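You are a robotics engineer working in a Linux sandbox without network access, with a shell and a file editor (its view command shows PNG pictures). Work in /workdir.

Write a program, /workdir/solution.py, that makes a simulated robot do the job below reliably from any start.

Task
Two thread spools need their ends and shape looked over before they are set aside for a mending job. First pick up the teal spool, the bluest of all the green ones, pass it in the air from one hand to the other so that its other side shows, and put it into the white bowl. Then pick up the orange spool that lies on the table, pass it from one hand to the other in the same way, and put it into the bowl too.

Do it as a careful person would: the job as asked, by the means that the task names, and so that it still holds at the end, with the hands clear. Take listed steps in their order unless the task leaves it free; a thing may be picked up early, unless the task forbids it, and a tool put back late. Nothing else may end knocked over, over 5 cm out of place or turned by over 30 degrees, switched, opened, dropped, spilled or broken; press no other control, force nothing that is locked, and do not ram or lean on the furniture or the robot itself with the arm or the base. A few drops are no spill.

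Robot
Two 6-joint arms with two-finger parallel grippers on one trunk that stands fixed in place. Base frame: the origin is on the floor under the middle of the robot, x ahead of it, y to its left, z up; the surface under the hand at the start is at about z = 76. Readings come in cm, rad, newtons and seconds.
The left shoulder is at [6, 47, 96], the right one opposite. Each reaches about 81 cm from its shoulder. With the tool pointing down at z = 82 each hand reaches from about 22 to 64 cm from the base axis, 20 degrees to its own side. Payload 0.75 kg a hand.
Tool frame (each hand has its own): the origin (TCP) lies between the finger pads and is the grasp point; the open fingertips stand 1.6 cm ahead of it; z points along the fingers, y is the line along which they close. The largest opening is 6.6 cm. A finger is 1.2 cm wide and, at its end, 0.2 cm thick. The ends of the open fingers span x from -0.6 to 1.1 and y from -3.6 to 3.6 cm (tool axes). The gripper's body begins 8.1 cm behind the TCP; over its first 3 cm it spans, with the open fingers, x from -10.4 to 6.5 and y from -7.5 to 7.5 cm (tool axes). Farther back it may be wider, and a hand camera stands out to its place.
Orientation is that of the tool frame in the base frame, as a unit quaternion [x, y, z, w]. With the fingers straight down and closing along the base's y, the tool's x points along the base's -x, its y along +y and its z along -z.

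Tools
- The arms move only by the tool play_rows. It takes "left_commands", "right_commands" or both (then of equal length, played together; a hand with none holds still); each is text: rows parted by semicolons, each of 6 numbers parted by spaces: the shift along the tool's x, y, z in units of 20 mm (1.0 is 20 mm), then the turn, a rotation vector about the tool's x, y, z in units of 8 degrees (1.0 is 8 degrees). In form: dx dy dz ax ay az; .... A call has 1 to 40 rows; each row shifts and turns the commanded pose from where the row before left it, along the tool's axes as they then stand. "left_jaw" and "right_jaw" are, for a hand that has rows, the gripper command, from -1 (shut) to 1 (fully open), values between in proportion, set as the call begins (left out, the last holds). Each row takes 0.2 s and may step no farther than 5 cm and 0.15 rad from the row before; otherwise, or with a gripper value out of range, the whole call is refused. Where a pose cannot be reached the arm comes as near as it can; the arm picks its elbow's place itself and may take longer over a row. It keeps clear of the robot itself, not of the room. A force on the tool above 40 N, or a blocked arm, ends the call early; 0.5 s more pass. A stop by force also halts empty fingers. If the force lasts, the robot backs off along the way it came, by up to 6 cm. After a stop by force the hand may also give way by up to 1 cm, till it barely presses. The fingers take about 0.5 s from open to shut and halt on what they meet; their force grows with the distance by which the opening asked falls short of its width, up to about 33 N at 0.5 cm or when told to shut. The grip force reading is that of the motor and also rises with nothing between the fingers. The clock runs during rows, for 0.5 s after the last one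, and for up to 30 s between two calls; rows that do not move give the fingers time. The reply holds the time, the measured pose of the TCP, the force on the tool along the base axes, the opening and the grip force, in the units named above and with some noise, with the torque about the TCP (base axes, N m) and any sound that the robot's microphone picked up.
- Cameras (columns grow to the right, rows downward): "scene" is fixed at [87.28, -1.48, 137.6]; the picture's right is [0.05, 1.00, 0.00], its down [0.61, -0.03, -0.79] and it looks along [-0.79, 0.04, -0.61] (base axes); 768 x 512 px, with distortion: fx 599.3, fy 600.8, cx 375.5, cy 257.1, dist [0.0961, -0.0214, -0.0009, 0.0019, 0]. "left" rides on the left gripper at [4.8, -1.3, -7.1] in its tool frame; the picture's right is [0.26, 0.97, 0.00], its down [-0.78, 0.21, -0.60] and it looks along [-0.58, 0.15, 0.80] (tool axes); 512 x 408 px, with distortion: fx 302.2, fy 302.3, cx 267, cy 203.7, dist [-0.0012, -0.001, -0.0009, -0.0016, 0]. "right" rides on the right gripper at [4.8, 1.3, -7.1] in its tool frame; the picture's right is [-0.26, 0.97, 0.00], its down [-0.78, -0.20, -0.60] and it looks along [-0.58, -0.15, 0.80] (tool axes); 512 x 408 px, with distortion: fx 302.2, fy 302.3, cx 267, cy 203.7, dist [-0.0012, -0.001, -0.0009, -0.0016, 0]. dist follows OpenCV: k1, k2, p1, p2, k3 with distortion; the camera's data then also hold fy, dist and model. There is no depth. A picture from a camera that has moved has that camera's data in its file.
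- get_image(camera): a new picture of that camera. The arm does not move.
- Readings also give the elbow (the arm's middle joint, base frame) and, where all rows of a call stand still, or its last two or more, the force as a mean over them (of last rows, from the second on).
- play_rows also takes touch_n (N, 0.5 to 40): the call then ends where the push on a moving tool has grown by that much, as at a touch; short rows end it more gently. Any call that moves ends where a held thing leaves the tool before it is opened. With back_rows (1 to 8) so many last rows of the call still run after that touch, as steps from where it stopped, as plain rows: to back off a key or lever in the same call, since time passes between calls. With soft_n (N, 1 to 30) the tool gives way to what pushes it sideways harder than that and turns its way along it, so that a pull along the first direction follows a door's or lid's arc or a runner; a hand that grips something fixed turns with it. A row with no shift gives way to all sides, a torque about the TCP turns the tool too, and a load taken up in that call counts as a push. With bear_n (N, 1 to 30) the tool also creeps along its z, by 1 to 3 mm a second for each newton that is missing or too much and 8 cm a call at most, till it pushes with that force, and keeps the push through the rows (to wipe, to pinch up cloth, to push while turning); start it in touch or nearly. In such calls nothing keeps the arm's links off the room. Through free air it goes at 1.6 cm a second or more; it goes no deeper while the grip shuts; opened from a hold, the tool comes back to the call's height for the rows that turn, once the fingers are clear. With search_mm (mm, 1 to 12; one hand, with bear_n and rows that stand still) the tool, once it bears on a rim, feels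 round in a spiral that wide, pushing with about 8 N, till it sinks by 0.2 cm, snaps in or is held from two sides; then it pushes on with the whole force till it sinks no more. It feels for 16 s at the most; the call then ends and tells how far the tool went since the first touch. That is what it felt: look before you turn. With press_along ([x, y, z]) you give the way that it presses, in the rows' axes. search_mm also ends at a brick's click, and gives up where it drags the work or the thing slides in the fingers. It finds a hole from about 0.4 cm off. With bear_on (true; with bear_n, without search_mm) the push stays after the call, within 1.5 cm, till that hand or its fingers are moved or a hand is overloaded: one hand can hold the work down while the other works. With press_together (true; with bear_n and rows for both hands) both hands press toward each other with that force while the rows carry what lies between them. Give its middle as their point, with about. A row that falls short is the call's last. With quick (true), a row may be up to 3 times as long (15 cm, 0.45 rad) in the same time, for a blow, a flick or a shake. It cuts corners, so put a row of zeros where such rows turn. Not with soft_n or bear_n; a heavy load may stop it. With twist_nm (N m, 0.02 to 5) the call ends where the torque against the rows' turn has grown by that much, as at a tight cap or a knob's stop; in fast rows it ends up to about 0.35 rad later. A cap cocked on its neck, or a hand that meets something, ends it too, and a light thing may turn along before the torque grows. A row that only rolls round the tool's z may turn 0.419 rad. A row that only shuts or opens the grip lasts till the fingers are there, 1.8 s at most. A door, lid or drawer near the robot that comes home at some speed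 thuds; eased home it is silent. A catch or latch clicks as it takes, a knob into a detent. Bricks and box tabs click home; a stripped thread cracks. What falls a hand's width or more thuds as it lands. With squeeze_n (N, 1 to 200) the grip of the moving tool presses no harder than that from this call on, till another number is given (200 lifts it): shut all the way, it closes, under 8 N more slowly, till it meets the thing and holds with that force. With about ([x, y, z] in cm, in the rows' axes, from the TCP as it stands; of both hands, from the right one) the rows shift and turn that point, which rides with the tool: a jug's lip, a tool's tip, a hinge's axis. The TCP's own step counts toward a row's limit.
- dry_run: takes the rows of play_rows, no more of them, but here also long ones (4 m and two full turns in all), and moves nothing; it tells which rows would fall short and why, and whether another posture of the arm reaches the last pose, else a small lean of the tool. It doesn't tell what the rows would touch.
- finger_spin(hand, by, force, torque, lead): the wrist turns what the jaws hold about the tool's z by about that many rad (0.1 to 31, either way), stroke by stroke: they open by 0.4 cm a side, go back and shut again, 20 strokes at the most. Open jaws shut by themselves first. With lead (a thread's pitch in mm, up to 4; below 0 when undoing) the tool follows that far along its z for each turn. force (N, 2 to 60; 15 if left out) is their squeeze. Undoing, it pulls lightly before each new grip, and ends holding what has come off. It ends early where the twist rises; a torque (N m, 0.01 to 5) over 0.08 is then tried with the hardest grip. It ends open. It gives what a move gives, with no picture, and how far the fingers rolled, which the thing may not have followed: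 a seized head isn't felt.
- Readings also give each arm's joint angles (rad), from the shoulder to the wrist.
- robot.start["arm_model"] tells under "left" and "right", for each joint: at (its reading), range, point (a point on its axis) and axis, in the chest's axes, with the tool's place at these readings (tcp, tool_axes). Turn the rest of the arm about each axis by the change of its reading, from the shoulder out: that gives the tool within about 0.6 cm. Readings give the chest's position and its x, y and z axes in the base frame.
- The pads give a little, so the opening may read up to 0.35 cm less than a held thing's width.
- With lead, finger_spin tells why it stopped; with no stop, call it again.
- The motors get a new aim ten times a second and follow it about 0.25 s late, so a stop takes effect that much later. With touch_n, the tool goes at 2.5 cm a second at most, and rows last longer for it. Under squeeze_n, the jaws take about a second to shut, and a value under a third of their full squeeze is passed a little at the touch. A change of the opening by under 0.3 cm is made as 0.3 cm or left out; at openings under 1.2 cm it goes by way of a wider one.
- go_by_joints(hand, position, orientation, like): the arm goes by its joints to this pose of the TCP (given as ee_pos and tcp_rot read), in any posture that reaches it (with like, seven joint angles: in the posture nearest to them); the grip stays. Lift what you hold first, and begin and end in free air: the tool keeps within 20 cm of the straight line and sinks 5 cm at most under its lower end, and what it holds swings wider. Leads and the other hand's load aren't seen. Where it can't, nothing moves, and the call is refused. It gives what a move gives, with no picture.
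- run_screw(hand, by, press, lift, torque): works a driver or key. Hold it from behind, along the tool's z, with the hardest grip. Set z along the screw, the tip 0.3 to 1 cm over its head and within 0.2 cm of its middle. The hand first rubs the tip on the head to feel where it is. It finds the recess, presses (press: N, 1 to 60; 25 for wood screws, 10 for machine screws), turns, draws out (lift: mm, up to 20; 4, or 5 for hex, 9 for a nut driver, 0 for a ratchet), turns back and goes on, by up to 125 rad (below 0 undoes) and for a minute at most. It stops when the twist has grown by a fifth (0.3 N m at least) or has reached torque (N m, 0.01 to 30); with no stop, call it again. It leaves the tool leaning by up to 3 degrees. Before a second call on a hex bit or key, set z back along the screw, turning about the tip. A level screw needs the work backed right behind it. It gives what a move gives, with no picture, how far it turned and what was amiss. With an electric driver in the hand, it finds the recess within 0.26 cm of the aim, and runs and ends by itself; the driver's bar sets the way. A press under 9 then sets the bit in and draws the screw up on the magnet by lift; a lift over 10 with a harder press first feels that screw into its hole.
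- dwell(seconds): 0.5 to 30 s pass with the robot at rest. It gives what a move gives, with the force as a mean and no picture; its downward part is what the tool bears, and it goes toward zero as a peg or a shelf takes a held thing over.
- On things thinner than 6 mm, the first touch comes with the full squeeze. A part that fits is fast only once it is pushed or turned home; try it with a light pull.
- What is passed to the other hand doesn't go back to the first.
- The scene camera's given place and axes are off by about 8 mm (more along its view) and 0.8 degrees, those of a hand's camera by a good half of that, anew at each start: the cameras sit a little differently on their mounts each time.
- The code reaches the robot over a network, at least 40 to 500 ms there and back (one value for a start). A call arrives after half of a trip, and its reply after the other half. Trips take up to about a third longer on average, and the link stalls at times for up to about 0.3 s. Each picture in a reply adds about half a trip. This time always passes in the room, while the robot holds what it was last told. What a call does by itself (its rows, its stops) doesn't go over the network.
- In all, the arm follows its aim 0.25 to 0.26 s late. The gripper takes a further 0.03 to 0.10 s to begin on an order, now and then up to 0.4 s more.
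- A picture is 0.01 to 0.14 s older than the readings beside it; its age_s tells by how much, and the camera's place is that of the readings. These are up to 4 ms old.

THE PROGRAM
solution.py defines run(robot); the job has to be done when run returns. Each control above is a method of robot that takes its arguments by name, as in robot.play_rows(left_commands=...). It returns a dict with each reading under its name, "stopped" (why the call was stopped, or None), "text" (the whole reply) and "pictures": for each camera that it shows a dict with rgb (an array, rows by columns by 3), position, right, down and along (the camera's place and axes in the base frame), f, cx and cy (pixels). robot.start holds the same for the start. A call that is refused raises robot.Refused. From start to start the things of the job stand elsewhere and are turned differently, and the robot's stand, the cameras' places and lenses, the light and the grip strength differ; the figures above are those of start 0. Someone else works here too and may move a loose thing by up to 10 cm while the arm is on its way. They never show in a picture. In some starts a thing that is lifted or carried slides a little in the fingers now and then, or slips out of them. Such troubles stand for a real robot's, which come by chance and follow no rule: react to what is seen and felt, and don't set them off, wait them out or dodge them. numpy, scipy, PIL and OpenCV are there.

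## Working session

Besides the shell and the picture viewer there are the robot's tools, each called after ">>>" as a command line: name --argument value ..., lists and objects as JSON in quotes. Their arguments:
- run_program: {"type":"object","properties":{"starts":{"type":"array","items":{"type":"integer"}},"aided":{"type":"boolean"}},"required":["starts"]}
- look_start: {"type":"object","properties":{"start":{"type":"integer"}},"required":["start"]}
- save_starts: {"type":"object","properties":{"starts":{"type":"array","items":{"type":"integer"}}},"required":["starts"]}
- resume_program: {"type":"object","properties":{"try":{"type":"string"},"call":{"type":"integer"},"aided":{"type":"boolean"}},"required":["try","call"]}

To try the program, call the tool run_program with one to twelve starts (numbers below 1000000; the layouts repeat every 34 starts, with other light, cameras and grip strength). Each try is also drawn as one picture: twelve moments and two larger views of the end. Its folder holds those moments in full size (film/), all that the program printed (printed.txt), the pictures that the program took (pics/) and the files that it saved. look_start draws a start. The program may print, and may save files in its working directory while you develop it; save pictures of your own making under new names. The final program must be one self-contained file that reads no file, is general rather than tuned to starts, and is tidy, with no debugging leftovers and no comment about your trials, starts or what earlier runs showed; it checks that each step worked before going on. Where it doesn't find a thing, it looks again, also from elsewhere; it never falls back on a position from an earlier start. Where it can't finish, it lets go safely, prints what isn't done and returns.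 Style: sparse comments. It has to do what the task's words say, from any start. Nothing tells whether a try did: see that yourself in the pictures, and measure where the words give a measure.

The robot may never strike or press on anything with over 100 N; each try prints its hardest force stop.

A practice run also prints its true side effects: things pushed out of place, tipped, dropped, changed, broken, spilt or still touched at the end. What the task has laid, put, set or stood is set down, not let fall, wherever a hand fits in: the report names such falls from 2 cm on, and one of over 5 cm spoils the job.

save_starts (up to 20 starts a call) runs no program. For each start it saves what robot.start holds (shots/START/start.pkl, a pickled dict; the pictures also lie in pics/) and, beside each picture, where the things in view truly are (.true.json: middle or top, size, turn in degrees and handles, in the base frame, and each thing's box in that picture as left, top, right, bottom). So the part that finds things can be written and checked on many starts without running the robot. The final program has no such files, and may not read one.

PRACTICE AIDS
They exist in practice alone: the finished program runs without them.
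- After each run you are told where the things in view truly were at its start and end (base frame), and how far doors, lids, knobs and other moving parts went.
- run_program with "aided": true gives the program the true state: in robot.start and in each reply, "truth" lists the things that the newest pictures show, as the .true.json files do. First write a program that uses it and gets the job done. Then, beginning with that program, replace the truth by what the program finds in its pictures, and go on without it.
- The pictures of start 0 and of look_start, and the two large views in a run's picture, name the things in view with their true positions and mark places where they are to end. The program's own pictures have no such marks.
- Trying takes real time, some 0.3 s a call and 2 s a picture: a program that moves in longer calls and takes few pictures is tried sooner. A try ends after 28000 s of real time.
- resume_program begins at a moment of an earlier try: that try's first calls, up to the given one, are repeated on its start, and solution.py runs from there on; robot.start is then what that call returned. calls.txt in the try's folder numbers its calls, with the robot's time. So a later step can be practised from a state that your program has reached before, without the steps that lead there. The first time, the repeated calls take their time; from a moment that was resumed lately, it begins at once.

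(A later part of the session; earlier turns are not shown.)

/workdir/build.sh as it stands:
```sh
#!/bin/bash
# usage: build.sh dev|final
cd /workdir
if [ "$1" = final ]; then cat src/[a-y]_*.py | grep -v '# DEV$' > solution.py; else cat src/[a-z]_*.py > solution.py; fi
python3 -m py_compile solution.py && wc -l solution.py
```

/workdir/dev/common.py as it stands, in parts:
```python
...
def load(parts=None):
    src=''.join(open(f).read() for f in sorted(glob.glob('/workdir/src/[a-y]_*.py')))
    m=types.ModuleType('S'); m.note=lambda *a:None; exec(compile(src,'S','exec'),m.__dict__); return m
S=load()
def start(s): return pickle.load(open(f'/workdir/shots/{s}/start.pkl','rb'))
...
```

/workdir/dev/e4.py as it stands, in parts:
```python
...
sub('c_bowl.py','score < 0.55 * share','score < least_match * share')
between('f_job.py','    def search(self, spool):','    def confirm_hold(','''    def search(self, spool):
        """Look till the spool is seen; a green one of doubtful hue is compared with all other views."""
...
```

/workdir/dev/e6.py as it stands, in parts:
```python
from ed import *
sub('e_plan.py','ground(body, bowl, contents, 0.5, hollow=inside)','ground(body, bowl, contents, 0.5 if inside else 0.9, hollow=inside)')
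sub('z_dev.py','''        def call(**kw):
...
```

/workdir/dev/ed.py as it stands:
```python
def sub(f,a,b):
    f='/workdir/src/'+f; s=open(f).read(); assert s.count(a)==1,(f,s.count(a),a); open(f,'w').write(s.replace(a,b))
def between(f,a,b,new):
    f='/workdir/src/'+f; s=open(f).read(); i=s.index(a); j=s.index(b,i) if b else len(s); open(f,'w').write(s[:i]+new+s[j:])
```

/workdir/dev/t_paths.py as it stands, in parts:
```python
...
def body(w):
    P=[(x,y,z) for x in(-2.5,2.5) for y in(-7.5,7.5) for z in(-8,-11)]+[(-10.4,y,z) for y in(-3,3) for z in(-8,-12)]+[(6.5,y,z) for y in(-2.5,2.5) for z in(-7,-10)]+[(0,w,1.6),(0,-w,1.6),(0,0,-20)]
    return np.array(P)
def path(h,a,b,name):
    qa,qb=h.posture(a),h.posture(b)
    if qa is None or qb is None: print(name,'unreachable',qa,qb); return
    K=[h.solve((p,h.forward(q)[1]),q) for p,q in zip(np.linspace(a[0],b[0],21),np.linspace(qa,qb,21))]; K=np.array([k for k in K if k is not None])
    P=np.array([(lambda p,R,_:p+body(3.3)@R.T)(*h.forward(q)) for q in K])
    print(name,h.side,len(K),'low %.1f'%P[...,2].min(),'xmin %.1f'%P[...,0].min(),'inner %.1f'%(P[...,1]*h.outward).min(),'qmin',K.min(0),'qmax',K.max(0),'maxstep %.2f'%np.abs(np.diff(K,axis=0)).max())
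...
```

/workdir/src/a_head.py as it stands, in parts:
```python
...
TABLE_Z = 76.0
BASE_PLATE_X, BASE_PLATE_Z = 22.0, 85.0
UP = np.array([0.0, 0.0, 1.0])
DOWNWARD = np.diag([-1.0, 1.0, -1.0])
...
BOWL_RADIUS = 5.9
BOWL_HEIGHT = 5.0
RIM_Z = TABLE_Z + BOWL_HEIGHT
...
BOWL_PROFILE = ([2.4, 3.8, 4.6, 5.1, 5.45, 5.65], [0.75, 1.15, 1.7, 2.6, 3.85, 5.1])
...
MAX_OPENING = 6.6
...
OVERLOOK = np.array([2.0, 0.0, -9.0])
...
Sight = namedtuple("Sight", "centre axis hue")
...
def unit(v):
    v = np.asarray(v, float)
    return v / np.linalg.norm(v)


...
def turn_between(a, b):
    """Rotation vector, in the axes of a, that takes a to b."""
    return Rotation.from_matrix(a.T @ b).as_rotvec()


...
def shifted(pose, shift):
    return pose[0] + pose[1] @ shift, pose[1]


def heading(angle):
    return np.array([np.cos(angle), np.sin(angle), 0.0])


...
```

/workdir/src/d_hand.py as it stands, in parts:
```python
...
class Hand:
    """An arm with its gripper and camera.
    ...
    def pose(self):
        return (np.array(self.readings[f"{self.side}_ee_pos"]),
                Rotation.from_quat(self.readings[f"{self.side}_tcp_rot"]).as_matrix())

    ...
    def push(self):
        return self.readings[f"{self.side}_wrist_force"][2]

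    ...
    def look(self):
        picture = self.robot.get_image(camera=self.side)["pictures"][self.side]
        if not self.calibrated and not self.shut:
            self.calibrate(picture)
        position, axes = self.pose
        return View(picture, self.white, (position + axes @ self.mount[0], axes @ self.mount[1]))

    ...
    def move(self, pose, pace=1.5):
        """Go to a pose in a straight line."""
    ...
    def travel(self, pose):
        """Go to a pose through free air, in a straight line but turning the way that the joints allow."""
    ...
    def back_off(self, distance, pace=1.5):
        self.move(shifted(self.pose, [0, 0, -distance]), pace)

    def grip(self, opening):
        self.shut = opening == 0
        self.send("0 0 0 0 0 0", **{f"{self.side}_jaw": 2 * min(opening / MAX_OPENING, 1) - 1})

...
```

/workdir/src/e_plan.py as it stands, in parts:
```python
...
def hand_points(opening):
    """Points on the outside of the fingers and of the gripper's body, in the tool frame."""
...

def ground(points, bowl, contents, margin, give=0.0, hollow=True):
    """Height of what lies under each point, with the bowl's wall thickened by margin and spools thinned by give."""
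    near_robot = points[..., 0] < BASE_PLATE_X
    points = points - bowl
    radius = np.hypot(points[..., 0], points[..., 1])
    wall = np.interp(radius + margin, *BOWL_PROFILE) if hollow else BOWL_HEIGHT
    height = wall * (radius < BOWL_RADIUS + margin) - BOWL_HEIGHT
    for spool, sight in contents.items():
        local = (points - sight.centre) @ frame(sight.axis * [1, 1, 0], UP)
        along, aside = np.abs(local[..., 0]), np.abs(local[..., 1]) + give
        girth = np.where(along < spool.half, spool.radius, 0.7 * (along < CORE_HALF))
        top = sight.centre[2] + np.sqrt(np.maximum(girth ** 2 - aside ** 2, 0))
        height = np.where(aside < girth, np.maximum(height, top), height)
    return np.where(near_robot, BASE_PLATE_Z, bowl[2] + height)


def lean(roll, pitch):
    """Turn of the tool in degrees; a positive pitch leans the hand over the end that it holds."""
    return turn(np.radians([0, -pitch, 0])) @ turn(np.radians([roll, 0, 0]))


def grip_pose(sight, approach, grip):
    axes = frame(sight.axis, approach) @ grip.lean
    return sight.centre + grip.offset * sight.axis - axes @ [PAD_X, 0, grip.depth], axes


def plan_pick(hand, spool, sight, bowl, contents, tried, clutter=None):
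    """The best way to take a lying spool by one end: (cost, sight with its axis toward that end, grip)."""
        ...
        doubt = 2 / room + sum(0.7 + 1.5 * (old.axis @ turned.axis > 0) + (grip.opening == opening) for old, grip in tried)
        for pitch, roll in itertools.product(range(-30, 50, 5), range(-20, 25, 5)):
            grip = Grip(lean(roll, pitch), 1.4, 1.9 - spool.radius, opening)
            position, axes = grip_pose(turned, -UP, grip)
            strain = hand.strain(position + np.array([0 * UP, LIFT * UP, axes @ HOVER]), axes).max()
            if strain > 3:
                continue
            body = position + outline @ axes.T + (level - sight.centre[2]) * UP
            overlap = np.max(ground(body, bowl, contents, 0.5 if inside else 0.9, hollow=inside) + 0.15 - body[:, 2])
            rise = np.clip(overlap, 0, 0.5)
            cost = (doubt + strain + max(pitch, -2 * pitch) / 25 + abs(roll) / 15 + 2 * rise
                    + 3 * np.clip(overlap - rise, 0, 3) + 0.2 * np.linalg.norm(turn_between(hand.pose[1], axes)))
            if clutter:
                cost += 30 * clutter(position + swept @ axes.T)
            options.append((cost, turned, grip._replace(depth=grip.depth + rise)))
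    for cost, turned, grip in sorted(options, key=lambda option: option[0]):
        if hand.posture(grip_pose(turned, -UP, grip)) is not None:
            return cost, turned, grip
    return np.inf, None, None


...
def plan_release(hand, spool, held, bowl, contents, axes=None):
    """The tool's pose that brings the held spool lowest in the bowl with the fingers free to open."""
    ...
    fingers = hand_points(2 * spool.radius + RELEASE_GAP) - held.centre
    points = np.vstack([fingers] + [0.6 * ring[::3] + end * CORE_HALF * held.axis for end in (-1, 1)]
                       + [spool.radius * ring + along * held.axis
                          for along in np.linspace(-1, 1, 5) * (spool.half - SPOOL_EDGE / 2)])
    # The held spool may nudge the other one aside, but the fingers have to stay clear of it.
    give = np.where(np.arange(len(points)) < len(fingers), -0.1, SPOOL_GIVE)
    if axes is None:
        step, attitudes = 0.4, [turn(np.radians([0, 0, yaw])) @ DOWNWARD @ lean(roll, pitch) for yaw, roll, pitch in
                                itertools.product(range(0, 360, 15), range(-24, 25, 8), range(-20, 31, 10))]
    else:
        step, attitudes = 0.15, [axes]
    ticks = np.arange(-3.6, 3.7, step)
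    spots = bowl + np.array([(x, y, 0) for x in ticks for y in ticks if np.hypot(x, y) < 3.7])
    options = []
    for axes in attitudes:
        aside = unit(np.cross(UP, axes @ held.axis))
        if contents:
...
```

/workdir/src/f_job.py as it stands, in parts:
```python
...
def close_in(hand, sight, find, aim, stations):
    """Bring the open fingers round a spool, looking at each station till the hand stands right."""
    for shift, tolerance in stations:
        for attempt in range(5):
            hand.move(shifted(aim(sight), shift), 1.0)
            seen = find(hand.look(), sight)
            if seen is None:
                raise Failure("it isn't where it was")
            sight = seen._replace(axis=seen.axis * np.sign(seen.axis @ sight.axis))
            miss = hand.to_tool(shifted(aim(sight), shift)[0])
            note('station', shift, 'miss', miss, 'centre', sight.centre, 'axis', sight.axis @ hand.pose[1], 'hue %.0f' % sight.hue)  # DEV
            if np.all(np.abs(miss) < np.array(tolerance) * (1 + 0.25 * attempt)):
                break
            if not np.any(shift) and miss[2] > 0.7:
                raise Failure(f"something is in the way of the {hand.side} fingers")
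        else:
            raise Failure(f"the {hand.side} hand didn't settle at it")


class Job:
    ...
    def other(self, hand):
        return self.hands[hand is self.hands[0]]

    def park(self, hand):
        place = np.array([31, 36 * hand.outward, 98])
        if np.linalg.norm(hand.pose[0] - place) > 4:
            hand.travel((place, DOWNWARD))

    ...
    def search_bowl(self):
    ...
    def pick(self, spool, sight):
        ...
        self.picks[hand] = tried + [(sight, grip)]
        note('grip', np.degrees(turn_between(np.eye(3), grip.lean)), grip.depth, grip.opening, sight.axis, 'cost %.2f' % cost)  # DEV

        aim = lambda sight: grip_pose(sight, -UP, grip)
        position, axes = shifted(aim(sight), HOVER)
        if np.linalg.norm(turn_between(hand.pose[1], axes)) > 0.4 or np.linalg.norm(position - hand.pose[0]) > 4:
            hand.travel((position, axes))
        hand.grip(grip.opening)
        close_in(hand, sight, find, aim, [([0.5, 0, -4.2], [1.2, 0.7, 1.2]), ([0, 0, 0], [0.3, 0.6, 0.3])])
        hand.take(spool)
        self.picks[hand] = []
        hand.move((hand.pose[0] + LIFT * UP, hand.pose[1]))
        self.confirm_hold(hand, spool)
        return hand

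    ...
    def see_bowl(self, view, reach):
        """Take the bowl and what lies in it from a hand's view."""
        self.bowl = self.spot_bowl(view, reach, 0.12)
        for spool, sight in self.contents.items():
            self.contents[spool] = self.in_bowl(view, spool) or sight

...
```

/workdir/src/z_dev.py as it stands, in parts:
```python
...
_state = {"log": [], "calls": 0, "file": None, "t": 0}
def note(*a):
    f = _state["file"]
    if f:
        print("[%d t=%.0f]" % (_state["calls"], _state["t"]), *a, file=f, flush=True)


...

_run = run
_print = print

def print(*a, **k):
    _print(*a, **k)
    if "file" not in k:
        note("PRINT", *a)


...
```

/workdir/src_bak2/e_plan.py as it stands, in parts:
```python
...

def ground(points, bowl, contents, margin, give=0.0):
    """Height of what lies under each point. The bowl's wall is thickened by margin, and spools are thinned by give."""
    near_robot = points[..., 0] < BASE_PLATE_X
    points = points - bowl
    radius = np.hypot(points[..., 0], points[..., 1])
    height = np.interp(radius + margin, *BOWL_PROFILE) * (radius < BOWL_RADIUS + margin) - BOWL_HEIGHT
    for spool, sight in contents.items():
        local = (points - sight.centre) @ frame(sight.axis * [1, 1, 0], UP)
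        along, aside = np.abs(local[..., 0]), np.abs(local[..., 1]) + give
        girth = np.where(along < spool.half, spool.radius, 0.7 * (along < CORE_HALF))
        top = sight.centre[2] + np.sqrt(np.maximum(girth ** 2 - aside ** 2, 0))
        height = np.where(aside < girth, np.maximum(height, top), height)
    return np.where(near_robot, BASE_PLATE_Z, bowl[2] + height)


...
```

View /workdir/dev/m.png

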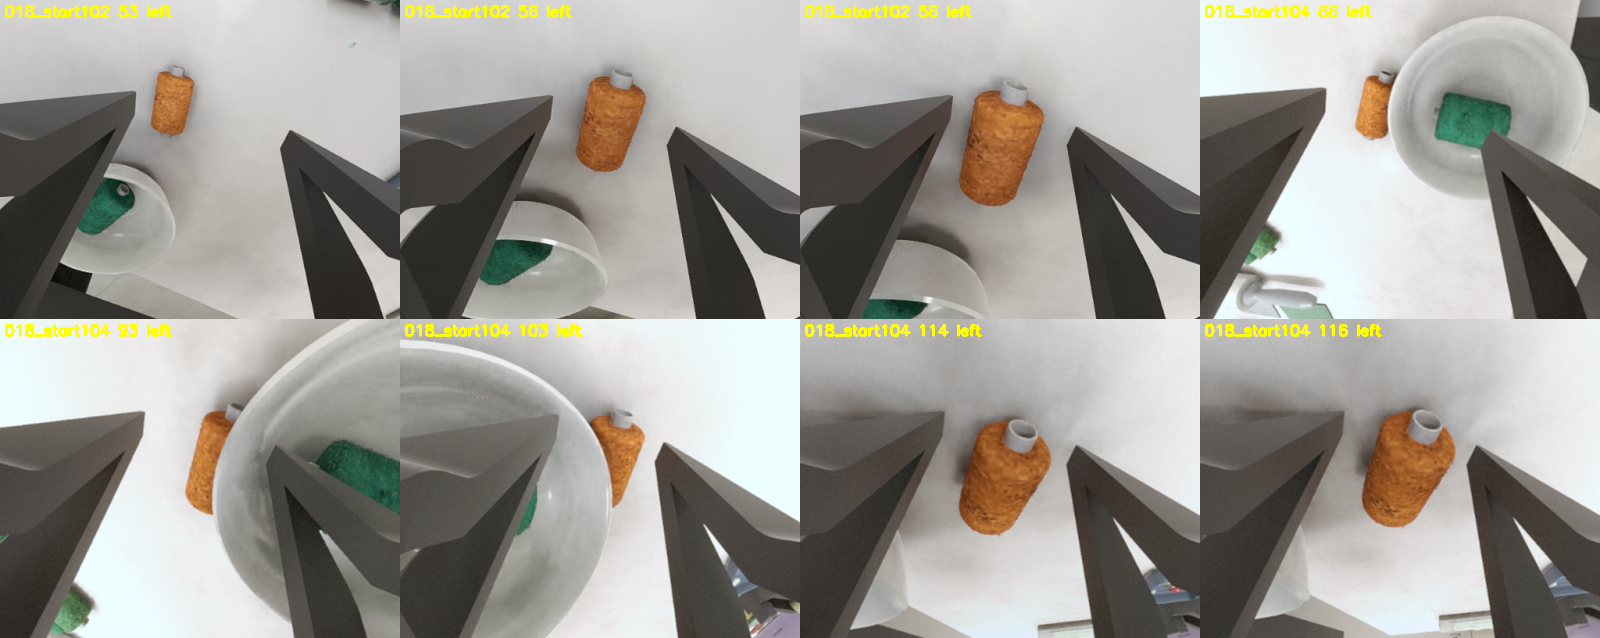

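```bash
cd /workdir/dev; cat t_rel.py | head -40; cat > t_far.py <<'EOF'
from common import *
class R: pass
r=R(); r.start=start(0); r.Refused=Exception
rd=dict(r.start); H={s:S.Hand(r,s,rd) for s in ('left','right')}
h=H['right']
held=S.Sight(np.array([-1.25,0,0.6]),S.unit([1,0,-0.08]),155)
for x in (24,30,36,42,47):
    row=[]
    for y in (-21,-10,0,8,12,16,21):
        b=np.array([x,y,81.0]); t=time.time()
        try:
            p,a=S.plan_release(h,S.TEAL,held,b,{})
            c=p+a@held.centre-b; ax=a@held.axis
            s='%5.1f/%2.0f'%(c[2]+2.5,np.degrees(np.arccos(-a[2,2])))
            con={S.TEAL:S.Sight(np.array([0,0.6,-2.5]),S.unit([1,0.1,0]),155)}
            p,a=S.plan_release(h,S.ORANGE,held,b,con); c=p+a@held.centre-b
            s+=' %4.1f/%2.0f'%(c[2]+2.3,np.degrees(np.arccos(-a[2,2])))
        except S.Failure: s='     fail     '
        row.append(s)
    print(x,' | '.join(row), '%.1fs'%(time.time()-t))
EOF
python3 t_far.py
```

```text
from common import *
import re
cache='cache/rel.pkl'
if os.path.exists(cache) and len(sys.argv)<2: H=pickle.load(open(cache,'rb'))
else:
    H=[]
    for f in sorted(glob.glob('/workdir/runs/01[2-9]*/notes.txt')):
        run=os.path.basename(os.path.dirname(f)); want={}; bowl=None; low=False
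        for l in open(f):
            if ' lower ' in l: low=True
            m=re.match(r'\[(\d+) t=\d+\] bowl seen (.*)',l)
            if m:
                if low: want[int(m[1])]=bowl; low=False
                elif m[2]!='None': bowl=np.array(m[2].strip('[]').split(),float)
        if want:
          for i,c,v,tp,last,r in runviews(run):
            if i in want: H.append((run,i,c,v.rgb.astype(np.float16),v.position,v.axes,v.matrix,v.dist,want[i]))
    pickle.dump(H,open(cache,'wb'))
def mk(h):
    run,i,c,rgb,p,A,M,D,tp=h
    return S.View(dict(rgb=rgb,f=M[0,0],fy=M[1,1],cx=M[0,2],cy=M[1,2],dist=D),np.ones(3),(p,A))
got=[]; S.note=lambda t:got.append([float(x) for x in t.split()[2::2]])
ims=[]
for h in H:
    v=mk(h); b=h[-1]; got.clear()
    sp=min(1.0/(v.position[2]-81),0.12)
    r=S.find_bowl(v,b,2,sp,0.0)
    for a in np.arange(6): S.find_bowl(v,b+5*S.heading(a),2,sp,0)
    G=np.array(got); print(h[0],h[1],G[0],'%.2f'%(G[0,0]/G[0,1]),'off',None if r is None else r-b,'| false',G[1:,0].max(),(G[1:,0]/np.maximum(G[1:,1],.2)).max().round(2))
    if G[0,0]/G[0,1]<0.68:
        im=bgr(v); ring=v.project(b+5.9*np.array([S.heading(a) for a in np.linspace(0,6.28,60)]))
        for p in ring: cv2.circle(im,tuple(p.astype(int)),1,(0,0,255),-1)
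        im=cv2.resize(im,(400,319)); cv2.putText(im,f'{h[0]} {h[1]}',(4,14),0,0.5,(0,0,255),1); ims.append(im)
ims=ims[:8]
while len(ims)%4: ims.append(ims[0]*0)
cv2.imwrite('m.png',np.vstack([np.hstack(ims[i:i+4]) for i in range(0,len(ims),4)]))
24   0.5/ 8  1.8/20 |   0.5/ 8  1.8/20 |   0.9/13  1.8/25 |   1.0/19  1.8/25 |   1.0/19  1.9/26 |   2.2/26  1.9/24 |   4.4/31  3.5/31 2.0s
30   0.4/ 0  1.8/25 |   0.4/ 0  1.8/25 |   0.4/ 0  1.8/25 |   0.4/13  1.8/31 |   0.7/19  1.9/24 |   2.2/31  2.3/26 |   4.0/38  4.0/38 2.0s
36   0.4/ 0  1.8/25 |   0.4/ 0  1.8/25 |   0.4/ 0  1.9/19 |   0.7/21  1.9/24 |   1.1/25  1.8/31 |   2.1/34  1.8/31 |   5.1/38  4.8/38 2.0s
42   0.4/ 0  1.8/25 |   0.4/ 0  1.8/25 |   0.5/13  1.9/26 |   0.7/21  1.8/31 |   1.6/31  1.8/31 |   4.0/38  3.7/38 |      fail      2.0s
47   0.4/ 0  1.8/25 |   0.4/ 0  1.9/19 |   0.4/13  1.9/24 |   1.6/31  1.8/31 |   4.0/38  3.3/38 |   5.5/38  5.2/38 |      fail      2.1s
```

```bash
cd /workdir/dev; cp -r ../src ../src_bak3; python3 - <<'EOF'
from ed import *
sub('e_plan.py','itertools.product(range(0, 360, 15), range(-24, 25, 8), range(-20, 31, 10))]','itertools.product(range(0, 360, 15), range(-24, 25, 8), range(-50, 61, 10))]')
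EOF
sed -i "s/s='%5.1f\/%2.0f'%(c\[2\]+2.5,np.degrees(np.arccos(-a\[2,2\])))/s='%5.1f\/%2.0f p%3.0f'%(c[2]+2.5,np.degrees(np.arccos(-a[2,2])),np.degrees(np.arcsin(a[2,0])))/" t_far.py; python3 t_far.py
```

```text
24   0.5/ 8 p  0  1.6/30 |   0.5/ 8 p  0  1.6/30 |   0.9/13 p 10  1.8/25 |   1.0/19 p 10  1.8/25 |   1.0/19 p 10  1.9/26 |   2.2/52 p 50  1.9/24 |   2.2/52 p 50  3.5/31 3.9s
30   0.4/ 0 p  0  1.8/25 |   0.4/ 0 p  0  1.8/25 |   0.4/ 0 p  0  1.8/25 |   0.4/13 p-10  1.8/31 |   0.7/19 p 10  1.9/24 |   1.2/41 p 40  2.3/26 |   1.3/50 p 50  3.5/38 4.3s
36   0.4/ 0 p  0  1.8/25 |   0.4/ 0 p  0  1.8/25 |   0.4/ 0 p  0  1.9/19 |   0.7/21 p-20  1.9/24 |   1.3/40 p 40  1.5/34 |   1.3/50 p 50  1.9/52 |   1.3/50 p 50  2.4/54 4.3s
42   0.4/ 0 p  0  1.8/25 |   0.4/ 0 p  0  1.8/25 |   0.5/13 p-10  1.9/26 |   1.3/40 p 40  1.5/34 |   1.3/50 p 50  1.6/50 |   1.3/50 p 50  1.9/52 |   4.4/50 p-50  4.3/54 4.4s
47   0.4/ 0 p  0  1.8/25 |   0.4/ 0 p  0  1.9/19 |   0.4/13 p-10  1.3/50 |   1.3/50 p 50  1.6/50 |   1.3/50 p 50  1.9/52 |   1.4/50 p 50  2.3/54 |   5.0/52 p-50  5.0/63 4.2s
```

```bash
cd /workdir/dev; cat t_pick.py; cat > t_way.py <<'EOF'
from common import *
import re
rows=[]
for f in sorted(glob.glob('/workdir/runs/01[2-9]*/notes.txt')):
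    run=os.path.basename(os.path.dirname(f)); L=pickle.load(open(f.replace('notes.txt','log.pkl'),'rb'))
    prev=None
    for l in open(f):
        m=re.match(r'\[(\d+) t=\d+\] station (\[.*?\]) miss \[(.*?)\] centre \[(.*?)\]',l)
        if not m: continue
        i=int(m[1]); miss=np.array(m[3].split(),float); c=np.array(m[4].split(),float)
        side=L[i]['_args']['camera']; F=np.array(L[i-1][side+'_wrist_force'])
        if m[2]=='[0, 0, 0]' and prev is not None: rows.append((miss[2],c[2]<85,F[2]-prev[0][2],prev[1],run,i))
        if m[2]!='[0, 0, 0]': prev=(F,miss[2])
rows.sort(key=lambda r:-r[0])
print(len(rows))
for r in rows[:16]: print('%.2f pick=%d dF %.1f prevmiss %.2f %s %d'%r)
P=np.array([r[:3] for r in rows if r[1]],float); print('pick dF pct',np.percentile(P[:,2],[5,50,90,99]),'miss',np.percentile(P[:,0],[5,50,90,99]))
EOF
python3 t_way.py; python3 t_pick.py > pick_before.txt; tail -5 pick_before.txt
```

```text
from common import *
class R:
    def __init__(s,d): s.start=d
d=start(0); H=[S.Hand(R(d),c,dict(d)) for c in ('left','right')]
def desc(h,sp,s,b):
    c,t,g=S.plan_pick(h,sp,s,b,{},[])
    if g is None: return 'none'.ljust(30)
    r=np.degrees(S.turn_between(np.eye(3),g.lean))
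    return '%5.2f %s roll%4.0f pitch%4.0f d%.1f o%.1f'%(c+0.12*max(b[1]*h.outward,0),'+-'[int(t.axis[0]<0)],r[0],-r[1],g.depth,g.opening)
for s in range(34):
    t,o,b=truth(s); ax=S.heading(np.radians(30))
    print('%2d'%s,b[:2],o[:2],'|',' | '.join(desc(h,sp,S.Sight(c,ax,0),b) for sp,c in ((S.TEAL,t),(S.ORANGE,o)) for h in H if not (sp is S.TEAL and h is H[0])))
196
3.29 pick=1 dF 3.0 prevmiss -0.15 017_start22 67
1.50 pick=1 dF 16.6 prevmiss -0.19 012_start9 27
1.46 pick=1 dF 15.6 prevmiss -0.97 012_start9 79
1.45 pick=1 dF 15.7 prevmiss -0.76 012_start9 53
1.44 pick=1 dF 24.9 prevmiss -0.19 012_start9 33
1.44 pick=1 dF 25.4 prevmiss -0.76 012_start9 61
1.43 pick=1 dF 23.3 prevmiss -0.19 012_start9 31
1.43 pick=1 dF 30.2 prevmiss -0.19 012_start9 35
1.43 pick=1 dF 24.5 prevmiss -0.76 012_start9 57
1.43 pick=1 dF 23.7 prevmiss -0.76 012_start9 59
1.43 pick=1 dF 25.8 prevmiss -0.97 012_start9 87
1.43 pick=1 dF 15.9 prevmiss -0.76 012_start9 105
1.43 pick=1 dF 22.7 prevmiss -0.76 012_start9 109
1.42 pick=1 dF 19.7 prevmiss -0.19 012_start9 29
1.42 pick=1 dF 25.0 prevmiss -0.97 012_start9 85
1.41 pick=1 dF 22.1 prevmiss -0.76 012_start9 55
pick dF pct [-1.8   3.05 23.33 29.26] miss [-0.11  0.09  1.43  1.5 ]
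29 [33.4  0.4] [44.5  0.5] |  0.94 - roll   0 pitch  -0 d0.1 o5.9 |  3.41 + roll -10 pitch  -0 d0.8 o5.3 |  3.20 + roll   0 pitch -20 d0.5 o5.3
30 [35.6  4.1] [49.5  5.5] |  1.37 - roll   0 pitch  10 d0.1 o5.9 |  3.23 - roll   5 pitch  10 d0.6 o5.3 |  3.58 - roll   0 pitch  30 d0.8 o5.3
31 [33.8  5.4] [49.5  0.5] |  0.98 - roll   0 pitch  -0 d0.1 o5.9 |  5.20 - roll  15 pitch  10 d1.0 o5.3 |  2.12 - roll   0 pitch  25 d0.5 o5.3
32 [33.   8.8] [44.5 10.5] |  1.38 - roll   0 pitch  10 d0.1 o5.9 |  1.99 - roll   0 pitch  -0 d0.5 o5.3 |  6.24 - roll -20 pitch  25 d1.0 o5.3
33 [37.2 10.9] [49.5  5.5] |  1.37 - roll   0 pitch  10 d0.1 o5.9 |  4.05 - roll   5 pitch  10 d0.6 o5.3 |  3.41 - roll  -5 pitch  30 d0.7 o5.3
```

```bash
cd /workdir/dev; python3 - <<'EOF'
from ed import *
sub('f_job.py','if not np.any(shift) and miss[2] > 0.7:','if not np.any(shift) and miss[2] > (0.7 if attempt else 1.1):')
sub('e_plan.py','''def ground(points, bowl, contents, margin, give=0.0, hollow=True):
    """Height of what lies under each point, with the bowl's wall thickened by margin and spools thinned by give."""
    near_robot = points[..., 0] < BASE_PLATE_X
    points = points - bowl
    radius = np.hypot(points[..., 0], points[..., 1])
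    wall = np.interp(radius + margin, *BOWL_PROFILE) if hollow else BOWL_HEIGHT
    height = wall * (radius < BOWL_RADIUS + margin) - BOWL_HEIGHT
''','''def ground(points, bowl, contents, margin, give=0.0):
    """Height of what lies under each point, with the bowl's wall thickened by margin and spools thinned by give."""
    near_robot = points[..., 0] < BASE_PLATE_X
    points = points - bowl
    radius = np.hypot(points[..., 0], points[..., 1])
    height = np.interp(radius + margin, *BOWL_PROFILE) * (radius < BOWL_RADIUS + margin) - BOWL_HEIGHT
''')
sub('e_plan.py','''def lean(roll, pitch):''','''def overlaps(points, bowl, contents, inside):
    """How deep points go into what lies under them and, from outside, how far into the bowl's side."""
    if inside:
        return np.max(ground(points, bowl, contents, 0.5) - points[:, 2]), 0
    floor = np.where(points[:, 0] < BASE_PLATE_X, BASE_PLATE_Z, TABLE_Z)
    sideways = BOWL_RADIUS + 0.9 - np.linalg.norm((points - bowl)[:, :2], axis=1)
    return np.max(floor - points[:, 2]), max(np.minimum(sideways, RIM_Z + 0.7 - points[:, 2]).max(), 0)


def lean(roll, pitch):''')
sub('e_plan.py','''            overlap = np.max(ground(body, bowl, contents, 0.5 if inside else 0.9, hollow=inside) + 0.15 - body[:, 2])
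            rise = np.clip(overlap, 0, 0.5)
            cost = (doubt + strain + max(pitch, -2 * pitch) / 25 + abs(roll) / 15 + 2 * rise
                    + 3 * np.clip(overlap - rise, 0, 3) + 0.2 * np.linalg.norm(turn_between(hand.pose[1], axes)))
''','''            sunk, shove = overlaps(body - 0.15 * UP, bowl, contents, inside)
            rise = np.clip(sunk, 0, 0.5)
            cost = (doubt + strain + max(pitch, -2 * pitch) / 25 + abs(roll) / 15 + 2 * rise + 6 * shove
                    + 3 * np.clip(sunk - rise, 0, 3) + 0.2 * np.linalg.norm(turn_between(hand.pose[1], axes)))
''')
EOF
python3 t_pick.py > pick_after.txt; diff pick_before.txt pick_after.txt | cut -c1-150
```

```text
1,2c1,2
<  0 [32.9  3.1] [44.5  5.5] |  0.96 - roll   0 pitch  -0 d0.1 o5.9 |  1.78 - roll   0 pitch  -0 d0.5 o5.3 |  3.69 - roll -10 pitch  20 d0.9 o5.3
<  1 [35.8  8.4] [49.5  5.5] |  1.37 - roll   0 pitch  10 d0.1 o5.9 |  3.75 - roll   5 pitch  10 d0.6 o5.3 |  3.41 - roll  -5 pitch  30 d0.7 o5.3
---
>  0 [32.9  3.1] [44.5  5.5] |  0.96 - roll   0 pitch  -0 d0.1 o5.9 |  1.78 - roll   0 pitch  -0 d0.5 o5.3 |  4.69 - roll -15 pitch  15 d1.0 o5.3
>  1 [35.8  8.4] [49.5  5.5] |  1.37 - roll   0 pitch  10 d0.1 o5.9 |  3.75 - roll   5 pitch  10 d0.6 o5.3 |  4.03 - roll  -5 pitch  30 d0.6 o4.2
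4,6c4,6
<  3 [31.3  9.4] [44.5 10.5] |  1.38 - roll   0 pitch  10 d0.1 o5.9 |  2.07 - roll   0 pitch  -0 d0.5 o5.3 |  4.34 - roll -10 pitch  30 d0.9 o5.3
<  4 [36.3  2.2] [49.5  5.5] |  1.37 - roll   0 pitch  10 d0.1 o5.9 |  3.00 - roll   5 pitch  10 d0.6 o5.3 |  3.58 - roll   0 pitch  30 d0.8 o5.3
<  5 [31.3  6.7] [44.5 10.5] |  1.38 - roll   0 pitch  10 d0.1 o5.9 |  1.74 - roll   0 pitch  -0 d0.5 o5.3 |  4.42 - roll -10 pitch  30 d0.9 o5.3
---
>  3 [31.3  9.4] [44.5 10.5] |  1.38 - roll   0 pitch  10 d0.1 o5.9 |  2.07 - roll   0 pitch  -0 d0.5 o5.3 |  6.07 - roll -20 pitch  25 d1.0 o5.3
>  4 [36.3  2.2] [49.5  5.5] |  1.37 - roll   0 pitch  10 d0.1 o5.9 |  3.00 - roll   5 pitch  10 d0.6 o5.3 |  5.85 - roll -20 pitch  25 d1.0 o5.3
>  5 [31.3  6.7] [44.5 10.5] |  1.38 - roll   0 pitch  10 d0.1 o5.9 |  1.74 - roll   0 pitch  -0 d0.5 o5.3 |  6.28 - roll -20 pitch  25 d1.0 o5.3
10c10
<  9 [30.5  5.9] [44.5  5.5] |  0.96 - roll   0 pitch  -0 d0.1 o5.9 |  2.12 - roll   0 pitch  -0 d0.5 o5.3 |  2.34 - roll   0 pitch  25 d0.5 o5.3
---
>  9 [30.5  5.9] [44.5  5.5] |  0.96 - roll   0 pitch  -0 d0.1 o5.9 |  2.12 - roll   0 pitch  -0 d0.5 o5.3 |  2.64 - roll   0 pitch  20 d0.5 o5.3
12,13c12,13
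< 11 [29.5  5.7] [44.5  5.5] |  0.96 - roll   0 pitch  -0 d0.1 o5.9 |  2.09 - roll   0 pitch  -0 d0.5 o5.3 |  2.34 - roll   0 pitch  25 d0.5 o5.3
< 12 [36.5  3.3] [49.5  5.5] |  1.37 - roll   0 pitch  10 d0.1 o5.9 |  3.13 - roll   5 pitch  10 d0.6 o5.3 |  3.76 - roll  -5 pitch  30 d0.8 o5.3
---
> 11 [29.5  5.7] [44.5  5.5] |  0.96 - roll   0 pitch  -0 d0.1 o5.9 |  2.09 - roll   0 pitch  -0 d0.5 o5.3 |  2.64 - roll   0 pitch  20 d0.5 o5.3
> 12 [36.5  3.3] [49.5  5.5] |  1.37 - roll   0 pitch  10 d0.1 o5.9 |  3.13 - roll   5 pitch  10 d0.6 o5.3 |  5.04 - roll -15 pitch  25 d1.0 o5.3
15c15
< 14 [31.6  2.9] [44.5 -4.5] |  0.94 - roll   0 pitch  -0 d0.1 o5.9 |  5.15 - roll  20 pitch  -0 d1.0 o5.3 |  1.25 - roll   0 pitch   5 d0.5 o5.3
---
> 14 [31.6  2.9] [44.5 -4.5] |  0.94 - roll   0 pitch  -0 d0.1 o5.9 |  5.52 - roll  20 pitch  -0 d1.0 o4.2 |  1.25 - roll   0 pitch   5 d0.5 o5.3
17,18c17,18
< 16 [33.8 -4.4] [49.5  0.5] |  1.51 - roll   0 pitch  -0 d0.1 o5.9 |  4.55 - roll  15 pitch  10 d1.0 o5.3 |  2.65 - roll   0 pitch  25 d0.5 o5.3
< 17 [30.3  4.8] [44.5  5.5] |  0.96 - roll   0 pitch  -0 d0.1 o5.9 |  1.99 - roll   0 pitch  -0 d0.5 o5.3 |  2.34 - roll   0 pitch  25 d0.5 o5.3
---
> 16 [33.8 -4.4] [49.5  0.5] |  1.51 - roll   0 pitch  -0 d0.1 o5.9 |  4.55 - roll  15 pitch  10 d1.0 o5.3 |  2.80 - roll   0 pitch  20 d0.5 o5.3
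> 17 [30.3  4.8] [44.5  5.5] |  0.96 - roll   0 pitch  -0 d0.1 o5.9 |  1.99 - roll   0 pitch  -0 d0.5 o5.3 |  2.64 - roll   0 pitch  20 d0.5 o5.3
21,28c21,28
< 20 [34.3 -0.5] [49.5  0.5] |  1.04 - roll   0 pitch  -0 d0.1 o5.9 |  4.55 - roll  15 pitch  10 d1.0 o5.3 |  2.18 - roll   0 pitch  25 d0.5 o5.3
< 21 [31.7  1.2] [44.5  0.5] |  0.94 - roll   0 pitch  -0 d0.1 o5.9 |  2.98 - roll  10 pitch  -0 d0.8 o5.3 |  1.74 - roll   0 pitch  15 d0.5 o5.3
< 22 [32.5  3. ] [44.5  5.5] |  0.96 - roll   0 pitch  -0 d0.1 o5.9 |  1.77 - roll   0 pitch  -0 d0.5 o5.3 |  2.78 - roll   0 pitch  20 d0.5 o5.3
< 23 [31.9  7.4] [44.5 10.5] |  1.38 - roll   0 pitch  10 d0.1 o5.9 |  1.83 - roll   0 pitch  -0 d0.5 o5.3 |  4.97 - roll -15 pitch  30 d1.0 o5.3
< 24 [36.6  5.5] [49.5  5.5] |  1.37 - roll   0 pitch  10 d0.1 o5.9 |  3.40 - roll   5 pitch  10 d0.6 o5.3 |  4.14 - roll -10 pitch  30 d0.9 o5.3
< 25 [36.4 -0.2] [49.5  0.5] |  1.01 - roll   0 pitch  -0 d0.1 o5.9 |  4.55 - roll  15 pitch  10 d1.0 o5.3 |  2.28 - roll   0 pitch  25 d0.5 o5.3
< 26 [36.6  9.5] [49.5 10.5] |  1.79 - roll   0 pitch  20 d0.1 o5.9 |  2.56 - roll   0 pitch  -0 d0.5 o5.3 |  6.50 - roll -19 pitch  35 d1.0 o5.3
< 27 [31.6  8.5] [44.5  5.5] |  0.96 - roll   0 pitch  -0 d0.1 o5.9 |  2.43 - roll   0 pitch  -0 d0.5 o5.3 |  3.09 - roll  -5 pitch  20 d0.7 o5.3
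---
> 20 [34.3 -0.5] [49.5  0.5] |  1.04 - roll   0 pitch  -0 d0.1 o5.9 |  4.55 - roll  15 pitch  10 d1.0 o5.3 |  2.33 - roll   0 pitch  20 d0.5 o5.3
> 21 [31.7  1.2] [44.5  0.5] |  0.94 - roll   0 pitch  -0 d0.1 o5.9 |  2.98 - roll  10 pitch  -0 d0.8 o5.3 |  1.93 - roll   0 pitch  10 d0.5 o5.3
> 22 [32.5  3. ] [44.5  5.5] |  0.96 - roll   0 pitch  -0 d0.1 o5.9 |  1.77 - roll   0 pitch  -0 d0.5 o5.3 |  4.46 - roll -15 pitch  20 d1.0 o5.3
> 23 [31.9  7.4] [44.5 10.5] |  1.38 - roll   0 pitch  10 d0.1 o5.9 |  1.83 - roll   0 pitch  -0 d0.5 o5.3 |  6.91 - roll -20 pitch  25 d1.0 o5.3
> 24 [36.6  5.5] [49.5  5.5] |  1.37 - roll   0 pitch  10 d0.1 o5.9 |  3.40 - roll   5 pitch  10 d0.6 o5.3 |  4.86 - roll -10 pitch  25 d0.9 o5.3
> 25 [36.4 -0.2] [49.5  0.5] |  1.01 - roll   0 pitch  -0 d0.1 o5.9 |  4.55 - roll  15 pitch  10 d1.0 o5.3 |  2.29 - roll   0 pitch  20 d0.5 o5.3
> 26 [36.6  9.5] [49.5 10.5] |  1.79 - roll   0 pitch  20 d0.1 o5.9 |  2.56 - roll   0 pitch  -0 d0.5 o5.3 | 11.76 - roll -19 pitch  40 d1.0 o5.3
> 27 [31.6  8.5] [44.5  5.5] |  0.96 - roll   0 pitch  -0 d0.1 o5.9 |  2.43 - roll   0 pitch  -0 d0.5 o5.3 |  3.27 - roll  -5 pitch  20 d0.7 o5.3
30,31c30,31
< 29 [33.4  0.4] [44.5  0.5] |  0.94 - roll   0 pitch  -0 d0.1 o5.9 |  3.41 + roll -10 pitch  -0 d0.8 o5.3 |  3.20 + roll   0 pitch -20 d0.5 o5.3
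< 30 [35.6  4.1] [49.5  5.5] |  1.37 - roll   0 pitch  10 d0.1 o5.9 |  3.23 - roll   5 pitch  10 d0.6 o5.3 |  3.58 - roll   0 pitch  30 d0.8 o5.3
---
> 29 [33.4  0.4] [44.5  0.5] |  0.94 - roll   0 pitch  -0 d0.1 o5.9 |  3.41 + roll -10 pitch  -0 d0.8 o5.3 |  3.25 + roll   0 pitch -15 d0.5 o5.3
> 30 [35.6  4.1] [49.5  5.5] |  1.37 - roll   0 pitch  10 d0.1 o5.9 |  3.23 - roll   5 pitch  10 d0.6 o5.3 |  4.32 - roll -10 pitch  25 d0.9 o5.3
33,34c33,34
< 32 [33.   8.8] [44.5 10.5] |  1.38 - roll   0 pitch  10 d0.1 o5.9 |  1.99 - roll   0 pitch  -0 d0.5 o5.3 |  6.24 - roll -20 pitch  25 d1.0 o5.3
< 33 [37.2 10.9] [49.5  5.5] |  1.37 - roll   0 pitch  10 d0.1 o5.9 |  4.05 - roll   5 pitch  10 d0.6 o5.3 |  3.41 - roll  -5 pitch  30 d0.7 o5.3
---
> 32 [33.   8.8] [44.5 10.5] |  1.38 - roll   0 pitch  10 d0.1 o5.9 |  1.99 - roll   0 pitch  -0 d0.5 o5.3 |  8.70 - roll -20 pitch  25 d1.0 o4.2
> 33 [37.2 10.9] [49.5  5.5] |  1.37 - roll   0 pitch  10 d0.1 o5.9 |  4.58 - roll  10 pitch  -0 d0.7 o4.2 |  4.08 - roll  -5 pitch  30 d0.6 o4.2
```

```bash
cd /workdir/dev; python3 - <<'EOF'
from ed import *
sub('e_plan.py','RIM_Z + 0.7 - points[:, 2]','RIM_Z + 0.2 - points[:, 2]')
sub('e_plan.py','6 * shove','5 * shove')
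EOF
python3 t_pick.py > pick_after.txt; python3 - <<'EOF'
for a,b in zip(open('pick_before.txt'),open('pick_after.txt')):
    f=lambda l:min(l.split('|')[2:],key=lambda s:float(s.split()[0])).strip()+' '+'LR'[float(l.split('|')[3].split()[0])<float(l.split('|')[2].split()[0])]
    if f(a)!=f(b) or a.split('|')[1]!=b.split('|')[1]: print(a[:30],f(a),'->',f(b))
EOF
cat > t_near.py <<'EOF'
from common import *
class R:
    def __init__(s,d): s.start=d
d=start(0); H=[S.Hand(R(d),c,dict(d)) for c in ('left','right')]
b=np.array([33,0,81.0])
for gap in (6.4,7.3,8.3):
  for ang in (-90,-45,0,45):
    for tw in (90,45,0):
        rad=S.heading(np.radians(ang)); ax=S.heading(np.radians(ang+tw))
        c=b+rad*(gap+1.2*abs(ax@rad)); c[2]=77.4
        out=[]
        for h in H:
            cost,t,g=S.plan_pick(h,S.ORANGE,S.Sight(c,ax,0),b,{},[])
            if g is None: out.append('none'); continue
            p,A=S.grip_pose(t,-S.UP,g); body=p+S.hand_points(g.opening)@A.T
            r=np.degrees(S.turn_between(np.eye(3),g.lean))
            out.append('%5.1f roll%4.0f pitch%4.0f o%.1f shove %.1f tip r %.1f'%(cost,r[0],-r[1],g.opening,S.overlaps(body,b,{},False)[1]-0.9,np.linalg.norm((body[:4]-b)[:,:2],axis=1).min()))
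        print(gap,ang,tw,' | '.join(out))
EOF
python3 t_near.py
```

```text
 1 [35.8  8.4] [49.5  5.5] |   3.41 - roll  -5 pitch  30 d0.7 o5.3 R -> 3.75 - roll   5 pitch  10 d0.6 o5.3 L
25 [36.4 -0.2] [49.5  0.5] |   2.28 - roll   0 pitch  25 d0.5 o5.3 R -> 2.29 - roll   0 pitch  20 d0.5 o5.3 R
33 [37.2 10.9] [49.5  5.5] |   3.41 - roll  -5 pitch  30 d0.7 o5.3 R -> 4.01 - roll -10 pitch  30 d0.9 o5.3 R
6.4 -90 90  18.9 roll   0 pitch  40 o4.2 shove 2.1 tip r 4.0 |  17.9 roll   0 pitch  -0 o3.7 shove 2.2 tip r 4.4
6.4 -90 45  13.3 roll   0 pitch -15 o5.3 shove 1.1 tip r 6.8 |   6.1 roll   0 pitch  30 o4.2 shove -0.3 tip r 6.2
6.4 -90 0   3.0 roll   0 pitch -20 o5.3 shove -0.9 tip r 9.5 |   1.1 roll   0 pitch  -0 o5.3 shove -0.9 tip r 9.1
6.4 -45 90  20.4 roll  -5 pitch  15 o3.7 shove 2.2 tip r 4.4 |  18.1 roll   0 pitch  -0 o3.7 shove 2.2 tip r 4.4
6.4 -45 45  14.9 roll -15 pitch  -0 o4.2 shove 1.0 tip r 6.8 |   7.2 roll  20 pitch  20 o4.2 shove -0.9 tip r 6.8
6.4 -45 0   3.2 roll   0 pitch -20 o5.3 shove -0.9 tip r 9.5 |   1.3 roll   0 pitch  -0 o5.3 shove -0.9 tip r 9.1
6.4 0 90  18.7 roll   0 pitch  10 o3.7 shove 2.2 tip r 4.3 |  18.6 roll   0 pitch  10 o3.7 shove 2.2 tip r 4.3
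6.4 0 45   7.5 roll  -5 pitch  30 o4.2 shove -0.3 tip r 6.2 |  12.0 roll   0 pitch -10 o5.3 shove 1.0 tip r 6.7
6.4 0 0   3.0 roll   0 pitch -15 o5.3 shove -0.9 tip r 9.4 |   3.0 roll   0 pitch -15 o5.3 shove -0.9 tip r 9.4
6.4 45 90  18.1 roll   0 pitch  -0 o3.7 shove 2.2 tip r 4.4 |  20.4 roll   5 pitch  15 o3.7 shove 2.2 tip r 4.4
6.4 45 45   5.9 roll   0 pitch  30 o4.2 shove -0.3 tip r 6.2 |  13.9 roll   0 pitch -15 o5.3 shove 1.1 tip r 6.8
6.4 45 0   1.3 roll   0 pitch  -0 o5.3 shove -0.9 tip r 9.1 |   3.2 roll   0 pitch -20 o5.3 shove -0.9 tip r 9.5
7.3 -90 90  15.6 roll   0 pitch  40 o4.2 shove 1.5 tip r 4.9 |  14.7 roll -10 pitch  -0 o4.2 shove 1.4 tip r 4.9
7.3 -90 45  11.6 roll   0 pitch -15 o4.2 shove 0.6 tip r 7.8 |   2.4 roll   0 pitch  25 o5.3 shove -0.9 tip r 6.9
7.3 -90 0   3.2 roll   0 pitch -20 o5.3 shove -0.9 tip r 10.3 |   1.1 roll   0 pitch  -0 o5.3 shove -0.9 tip r 9.9
7.3 -45 90  17.9 roll  -5 pitch  45 o4.2 shove 1.6 tip r 5.0 |  14.8 roll -10 pitch  -0 o4.2 shove 1.4 tip r 4.9
7.3 -45 45  13.3 roll -15 pitch  -5 o5.3 shove 0.8 tip r 7.5 |   4.8 roll  15 pitch  15 o5.3 shove -0.9 tip r 7.3
7.3 -45 0   3.4 roll   0 pitch -20 o5.3 shove -0.9 tip r 10.3 |   1.3 roll   0 pitch  -0 o5.3 shove -0.9 tip r 9.9
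7.3 0 90  15.2 roll   5 pitch  20 o4.2 shove 1.5 tip r 4.9 |  15.2 roll  -5 pitch  20 o4.2 shove 1.5 tip r 4.9
7.3 0 45   3.9 roll  -5 pitch  30 o5.3 shove -0.9 tip r 6.9 |   9.8 roll  20 pitch -10 o4.2 shove -0.2 tip r 7.5
7.3 0 0   3.2 roll   0 pitch -15 o5.3 shove -0.9 tip r 10.2 |   3.2 roll   0 pitch -15 o5.3 shove -0.9 tip r 10.2
7.3 45 90  14.8 roll  10 pitch  -0 o4.2 shove 1.4 tip r 4.9 |  17.9 roll   5 pitch  45 o4.2 shove 1.6 tip r 5.0
7.3 45 45   2.3 roll   0 pitch  25 o5.3 shove -0.9 tip r 6.9 |  12.6 roll   0 pitch -20 o5.3 shove 0.9 tip r 7.7
7.3 45 0   1.3 roll   0 pitch  -0 o5.3 shove -0.9 tip r 9.9 |   3.4 roll   0 pitch -20 o5.3 shove -0.9 tip r 10.3
8.3 -90 90  12.2 roll   0 pitch  35 o4.2 shove 0.8 tip r 5.9 |  10.1 roll -20 pitch  -0 o3.7 shove -0.1 tip r 6.2
8.3 -90 45  10.5 roll   0 pitch -20 o4.2 shove 0.4 tip r 8.9 |   1.9 roll   0 pitch  15 o5.3 shove -0.9 tip r 8.0
8.3 -90 0   3.4 roll   0 pitch -20 o5.3 shove -0.9 tip r 11.3 |   1.1 roll   0 pitch  -0 o5.3 shove -0.9 tip r 10.9
8.3 -45 90  15.7 roll  -9 pitch  45 o3.7 shove 1.0 tip r 6.4 |  10.2 roll -20 pitch  -0 o3.7 shove -0.1 tip r 6.2
8.3 -45 45  12.1 roll -20 pitch  -5 o4.2 shove 0.4 tip r 8.8 |   3.1 roll  10 pitch   5 o5.3 shove -0.9 tip r 8.2
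8.3 -45 0   3.7 roll   0 pitch -20 o5.3 shove -0.9 tip r 11.3 |   1.3 roll   0 pitch  -0 o5.3 shove -0.9 tip r 10.9
8.3 0 90  10.6 roll  14 pitch  45 o3.7 shove -0.1 tip r 6.1 |  10.6 roll -14 pitch  45 o3.7 shove -0.1 tip r 6.1
8.3 0 45   3.4 roll  -5 pitch  20 o5.3 shove -0.9 tip r 7.9 |   6.9 roll  20 pitch -10 o4.2 shove -0.8 tip r 8.4
8.3 0 0   3.3 roll   0 pitch -15 o5.3 shove -0.9 tip r 11.2 |   3.3 roll   0 pitch -15 o5.3 shove -0.9 tip r 11.2
8.3 45 90  10.2 roll  20 pitch  -0 o3.7 shove -0.1 tip r 6.2 |  15.7 roll   9 pitch  45 o3.7 shove 1.0 tip r 6.4
8.3 45 45   1.8 roll   0 pitch  15 o5.3 shove -0.9 tip r 8.0 |  11.4 roll  -5 pitch -20 o5.3 shove 0.6 tip r 8.7
8.3 45 0   1.3 roll   0 pitch  -0 o5.3 shove -0.9 tip r 10.9 |   3.7 roll   0 pitch -20 o5.3 shove -0.9 tip r 11.3
```

```bash
cd /workdir/dev; cut -c1-32 pick_after.txt | awk '{print}' | paste - - ; cat slips.py
```

```text
 0 [32.9  3.1] [44.5  5.5] |  0.	 1 [35.8  8.4] [49.5  5.5] |  1.
 2 [29.3 -4.1] [44.5  0.5] |  1.	 3 [31.3  9.4] [44.5 10.5] |  1.
 4 [36.3  2.2] [49.5  5.5] |  1.	 5 [31.3  6.7] [44.5 10.5] |  1.
 6 [36.1  9.1] [49.5  0.5] |  0.	 7 [29.7  3.5] [44.5 -4.5] |  0.
 8 [29.7  9.1] [44.5  5.5] |  0.	 9 [30.5  5.9] [44.5  5.5] |  0.
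10 [30.3  0.9] [44.5  0.5] |  0.	11 [29.5  5.7] [44.5  5.5] |  0.
12 [36.5  3.3] [49.5  5.5] |  1.	13 [30.6 10.1] [44.5  5.5] |  0.
14 [31.6  2.9] [44.5 -4.5] |  0.	15 [29.  -0.1] [44.5  0.5] |  0.
16 [33.8 -4.4] [49.5  0.5] |  1.	17 [30.3  4.8] [44.5  5.5] |  0.
18 [32.3 -7.1] [44.5 -4.5] |  1.	19 [30.2 10.4] [44.5  5.5] |  0.
20 [34.3 -0.5] [49.5  0.5] |  1.	21 [31.7  1.2] [44.5  0.5] |  0.
22 [32.5  3. ] [44.5  5.5] |  0.	23 [31.9  7.4] [44.5 10.5] |  1.
24 [36.6  5.5] [49.5  5.5] |  1.	25 [36.4 -0.2] [49.5  0.5] |  1.
26 [36.6  9.5] [49.5 10.5] |  1.	27 [31.6  8.5] [44.5  5.5] |  0.
28 [33.2  2.5] [49.5  0.5] |  0.	29 [33.4  0.4] [44.5  0.5] |  0.
30 [35.6  4.1] [49.5  5.5] |  1.	31 [33.8  5.4] [49.5  0.5] |  0.
32 [33.   8.8] [44.5 10.5] |  1.	33 [37.2 10.9] [49.5  5.5] |  1.
from common import *
import re
plans=eval(sys.argv[1])
tab={tuple(float(x) for x in list(start(s)['left_ee_pos'])+list(start(s)['right_ee_pos'])):p for s,p in plans.items()}
s=open('/workdir/src/z_dev.py').read(); s=re.sub(r'SLIPS = .*',lambda m:'SLIPS = '+repr(tab),s); open('/workdir/src/z_dev.py','w').write(s)
print(type(start(100)['left_ee_pos']))
```

```bash
cd /workdir/dev; python3 - <<'EOF'
from ed import *
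sub('z_dev.py','''_run = run
''','''_init = Job.__init__


def _prelude(self, robot):
    _init(self, robot)
    plan = _state.get("slip")
    if not plan or plan[0] != "bowl":
        return
    _state["slip"] = None
    self.search_bowl()
    hand = self.hands[plan[2] < 0]
    self.park(self.other(hand))
    hand.travel(shifted((self.bowl, DOWNWARD), OVERLOOK + [0, 0, -3]))
    self.see_bowl(hand.look(), 8)
    rim = np.array([0, 5.7 * hand.outward, 0])
    hand.grip(3)
    hand.move((self.bowl + rim + 4 * UP, DOWNWARD))
    hand.move((self.bowl + rim, DOWNWARD), 1.0)
    hand.grip(0)
    hand.move((self.bowl + rim + 1.5 * UP, DOWNWARD), 1.0)
    goal = np.array([plan[1], plan[2], self.bowl[2]]) + rim
    hand.move((goal + 1.5 * UP, DOWNWARD), 1.0)
    hand.move((goal, DOWNWARD), 0.6)
    hand.grip(3)
    hand.back_off(8)
    hand.grip(MAX_OPENING)
    self.park(hand)
    note("PRELUDE done")


Job.__init__ = _prelude
_run = run
''')
EOF
python3 slips.py "{128:('bowl',38,19.3),125:('bowl',29,17),120:('bowl',32,-17),118:('bowl',38,-13.5),121:('bowl',28,20),135:('bowl',43,18),108:('bowl',45.5,11.5),122:('bowl',41.5,-7)}"; cd ..; ./build.sh dev
```

```text
<class 'list'>
1235 solution.py
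```

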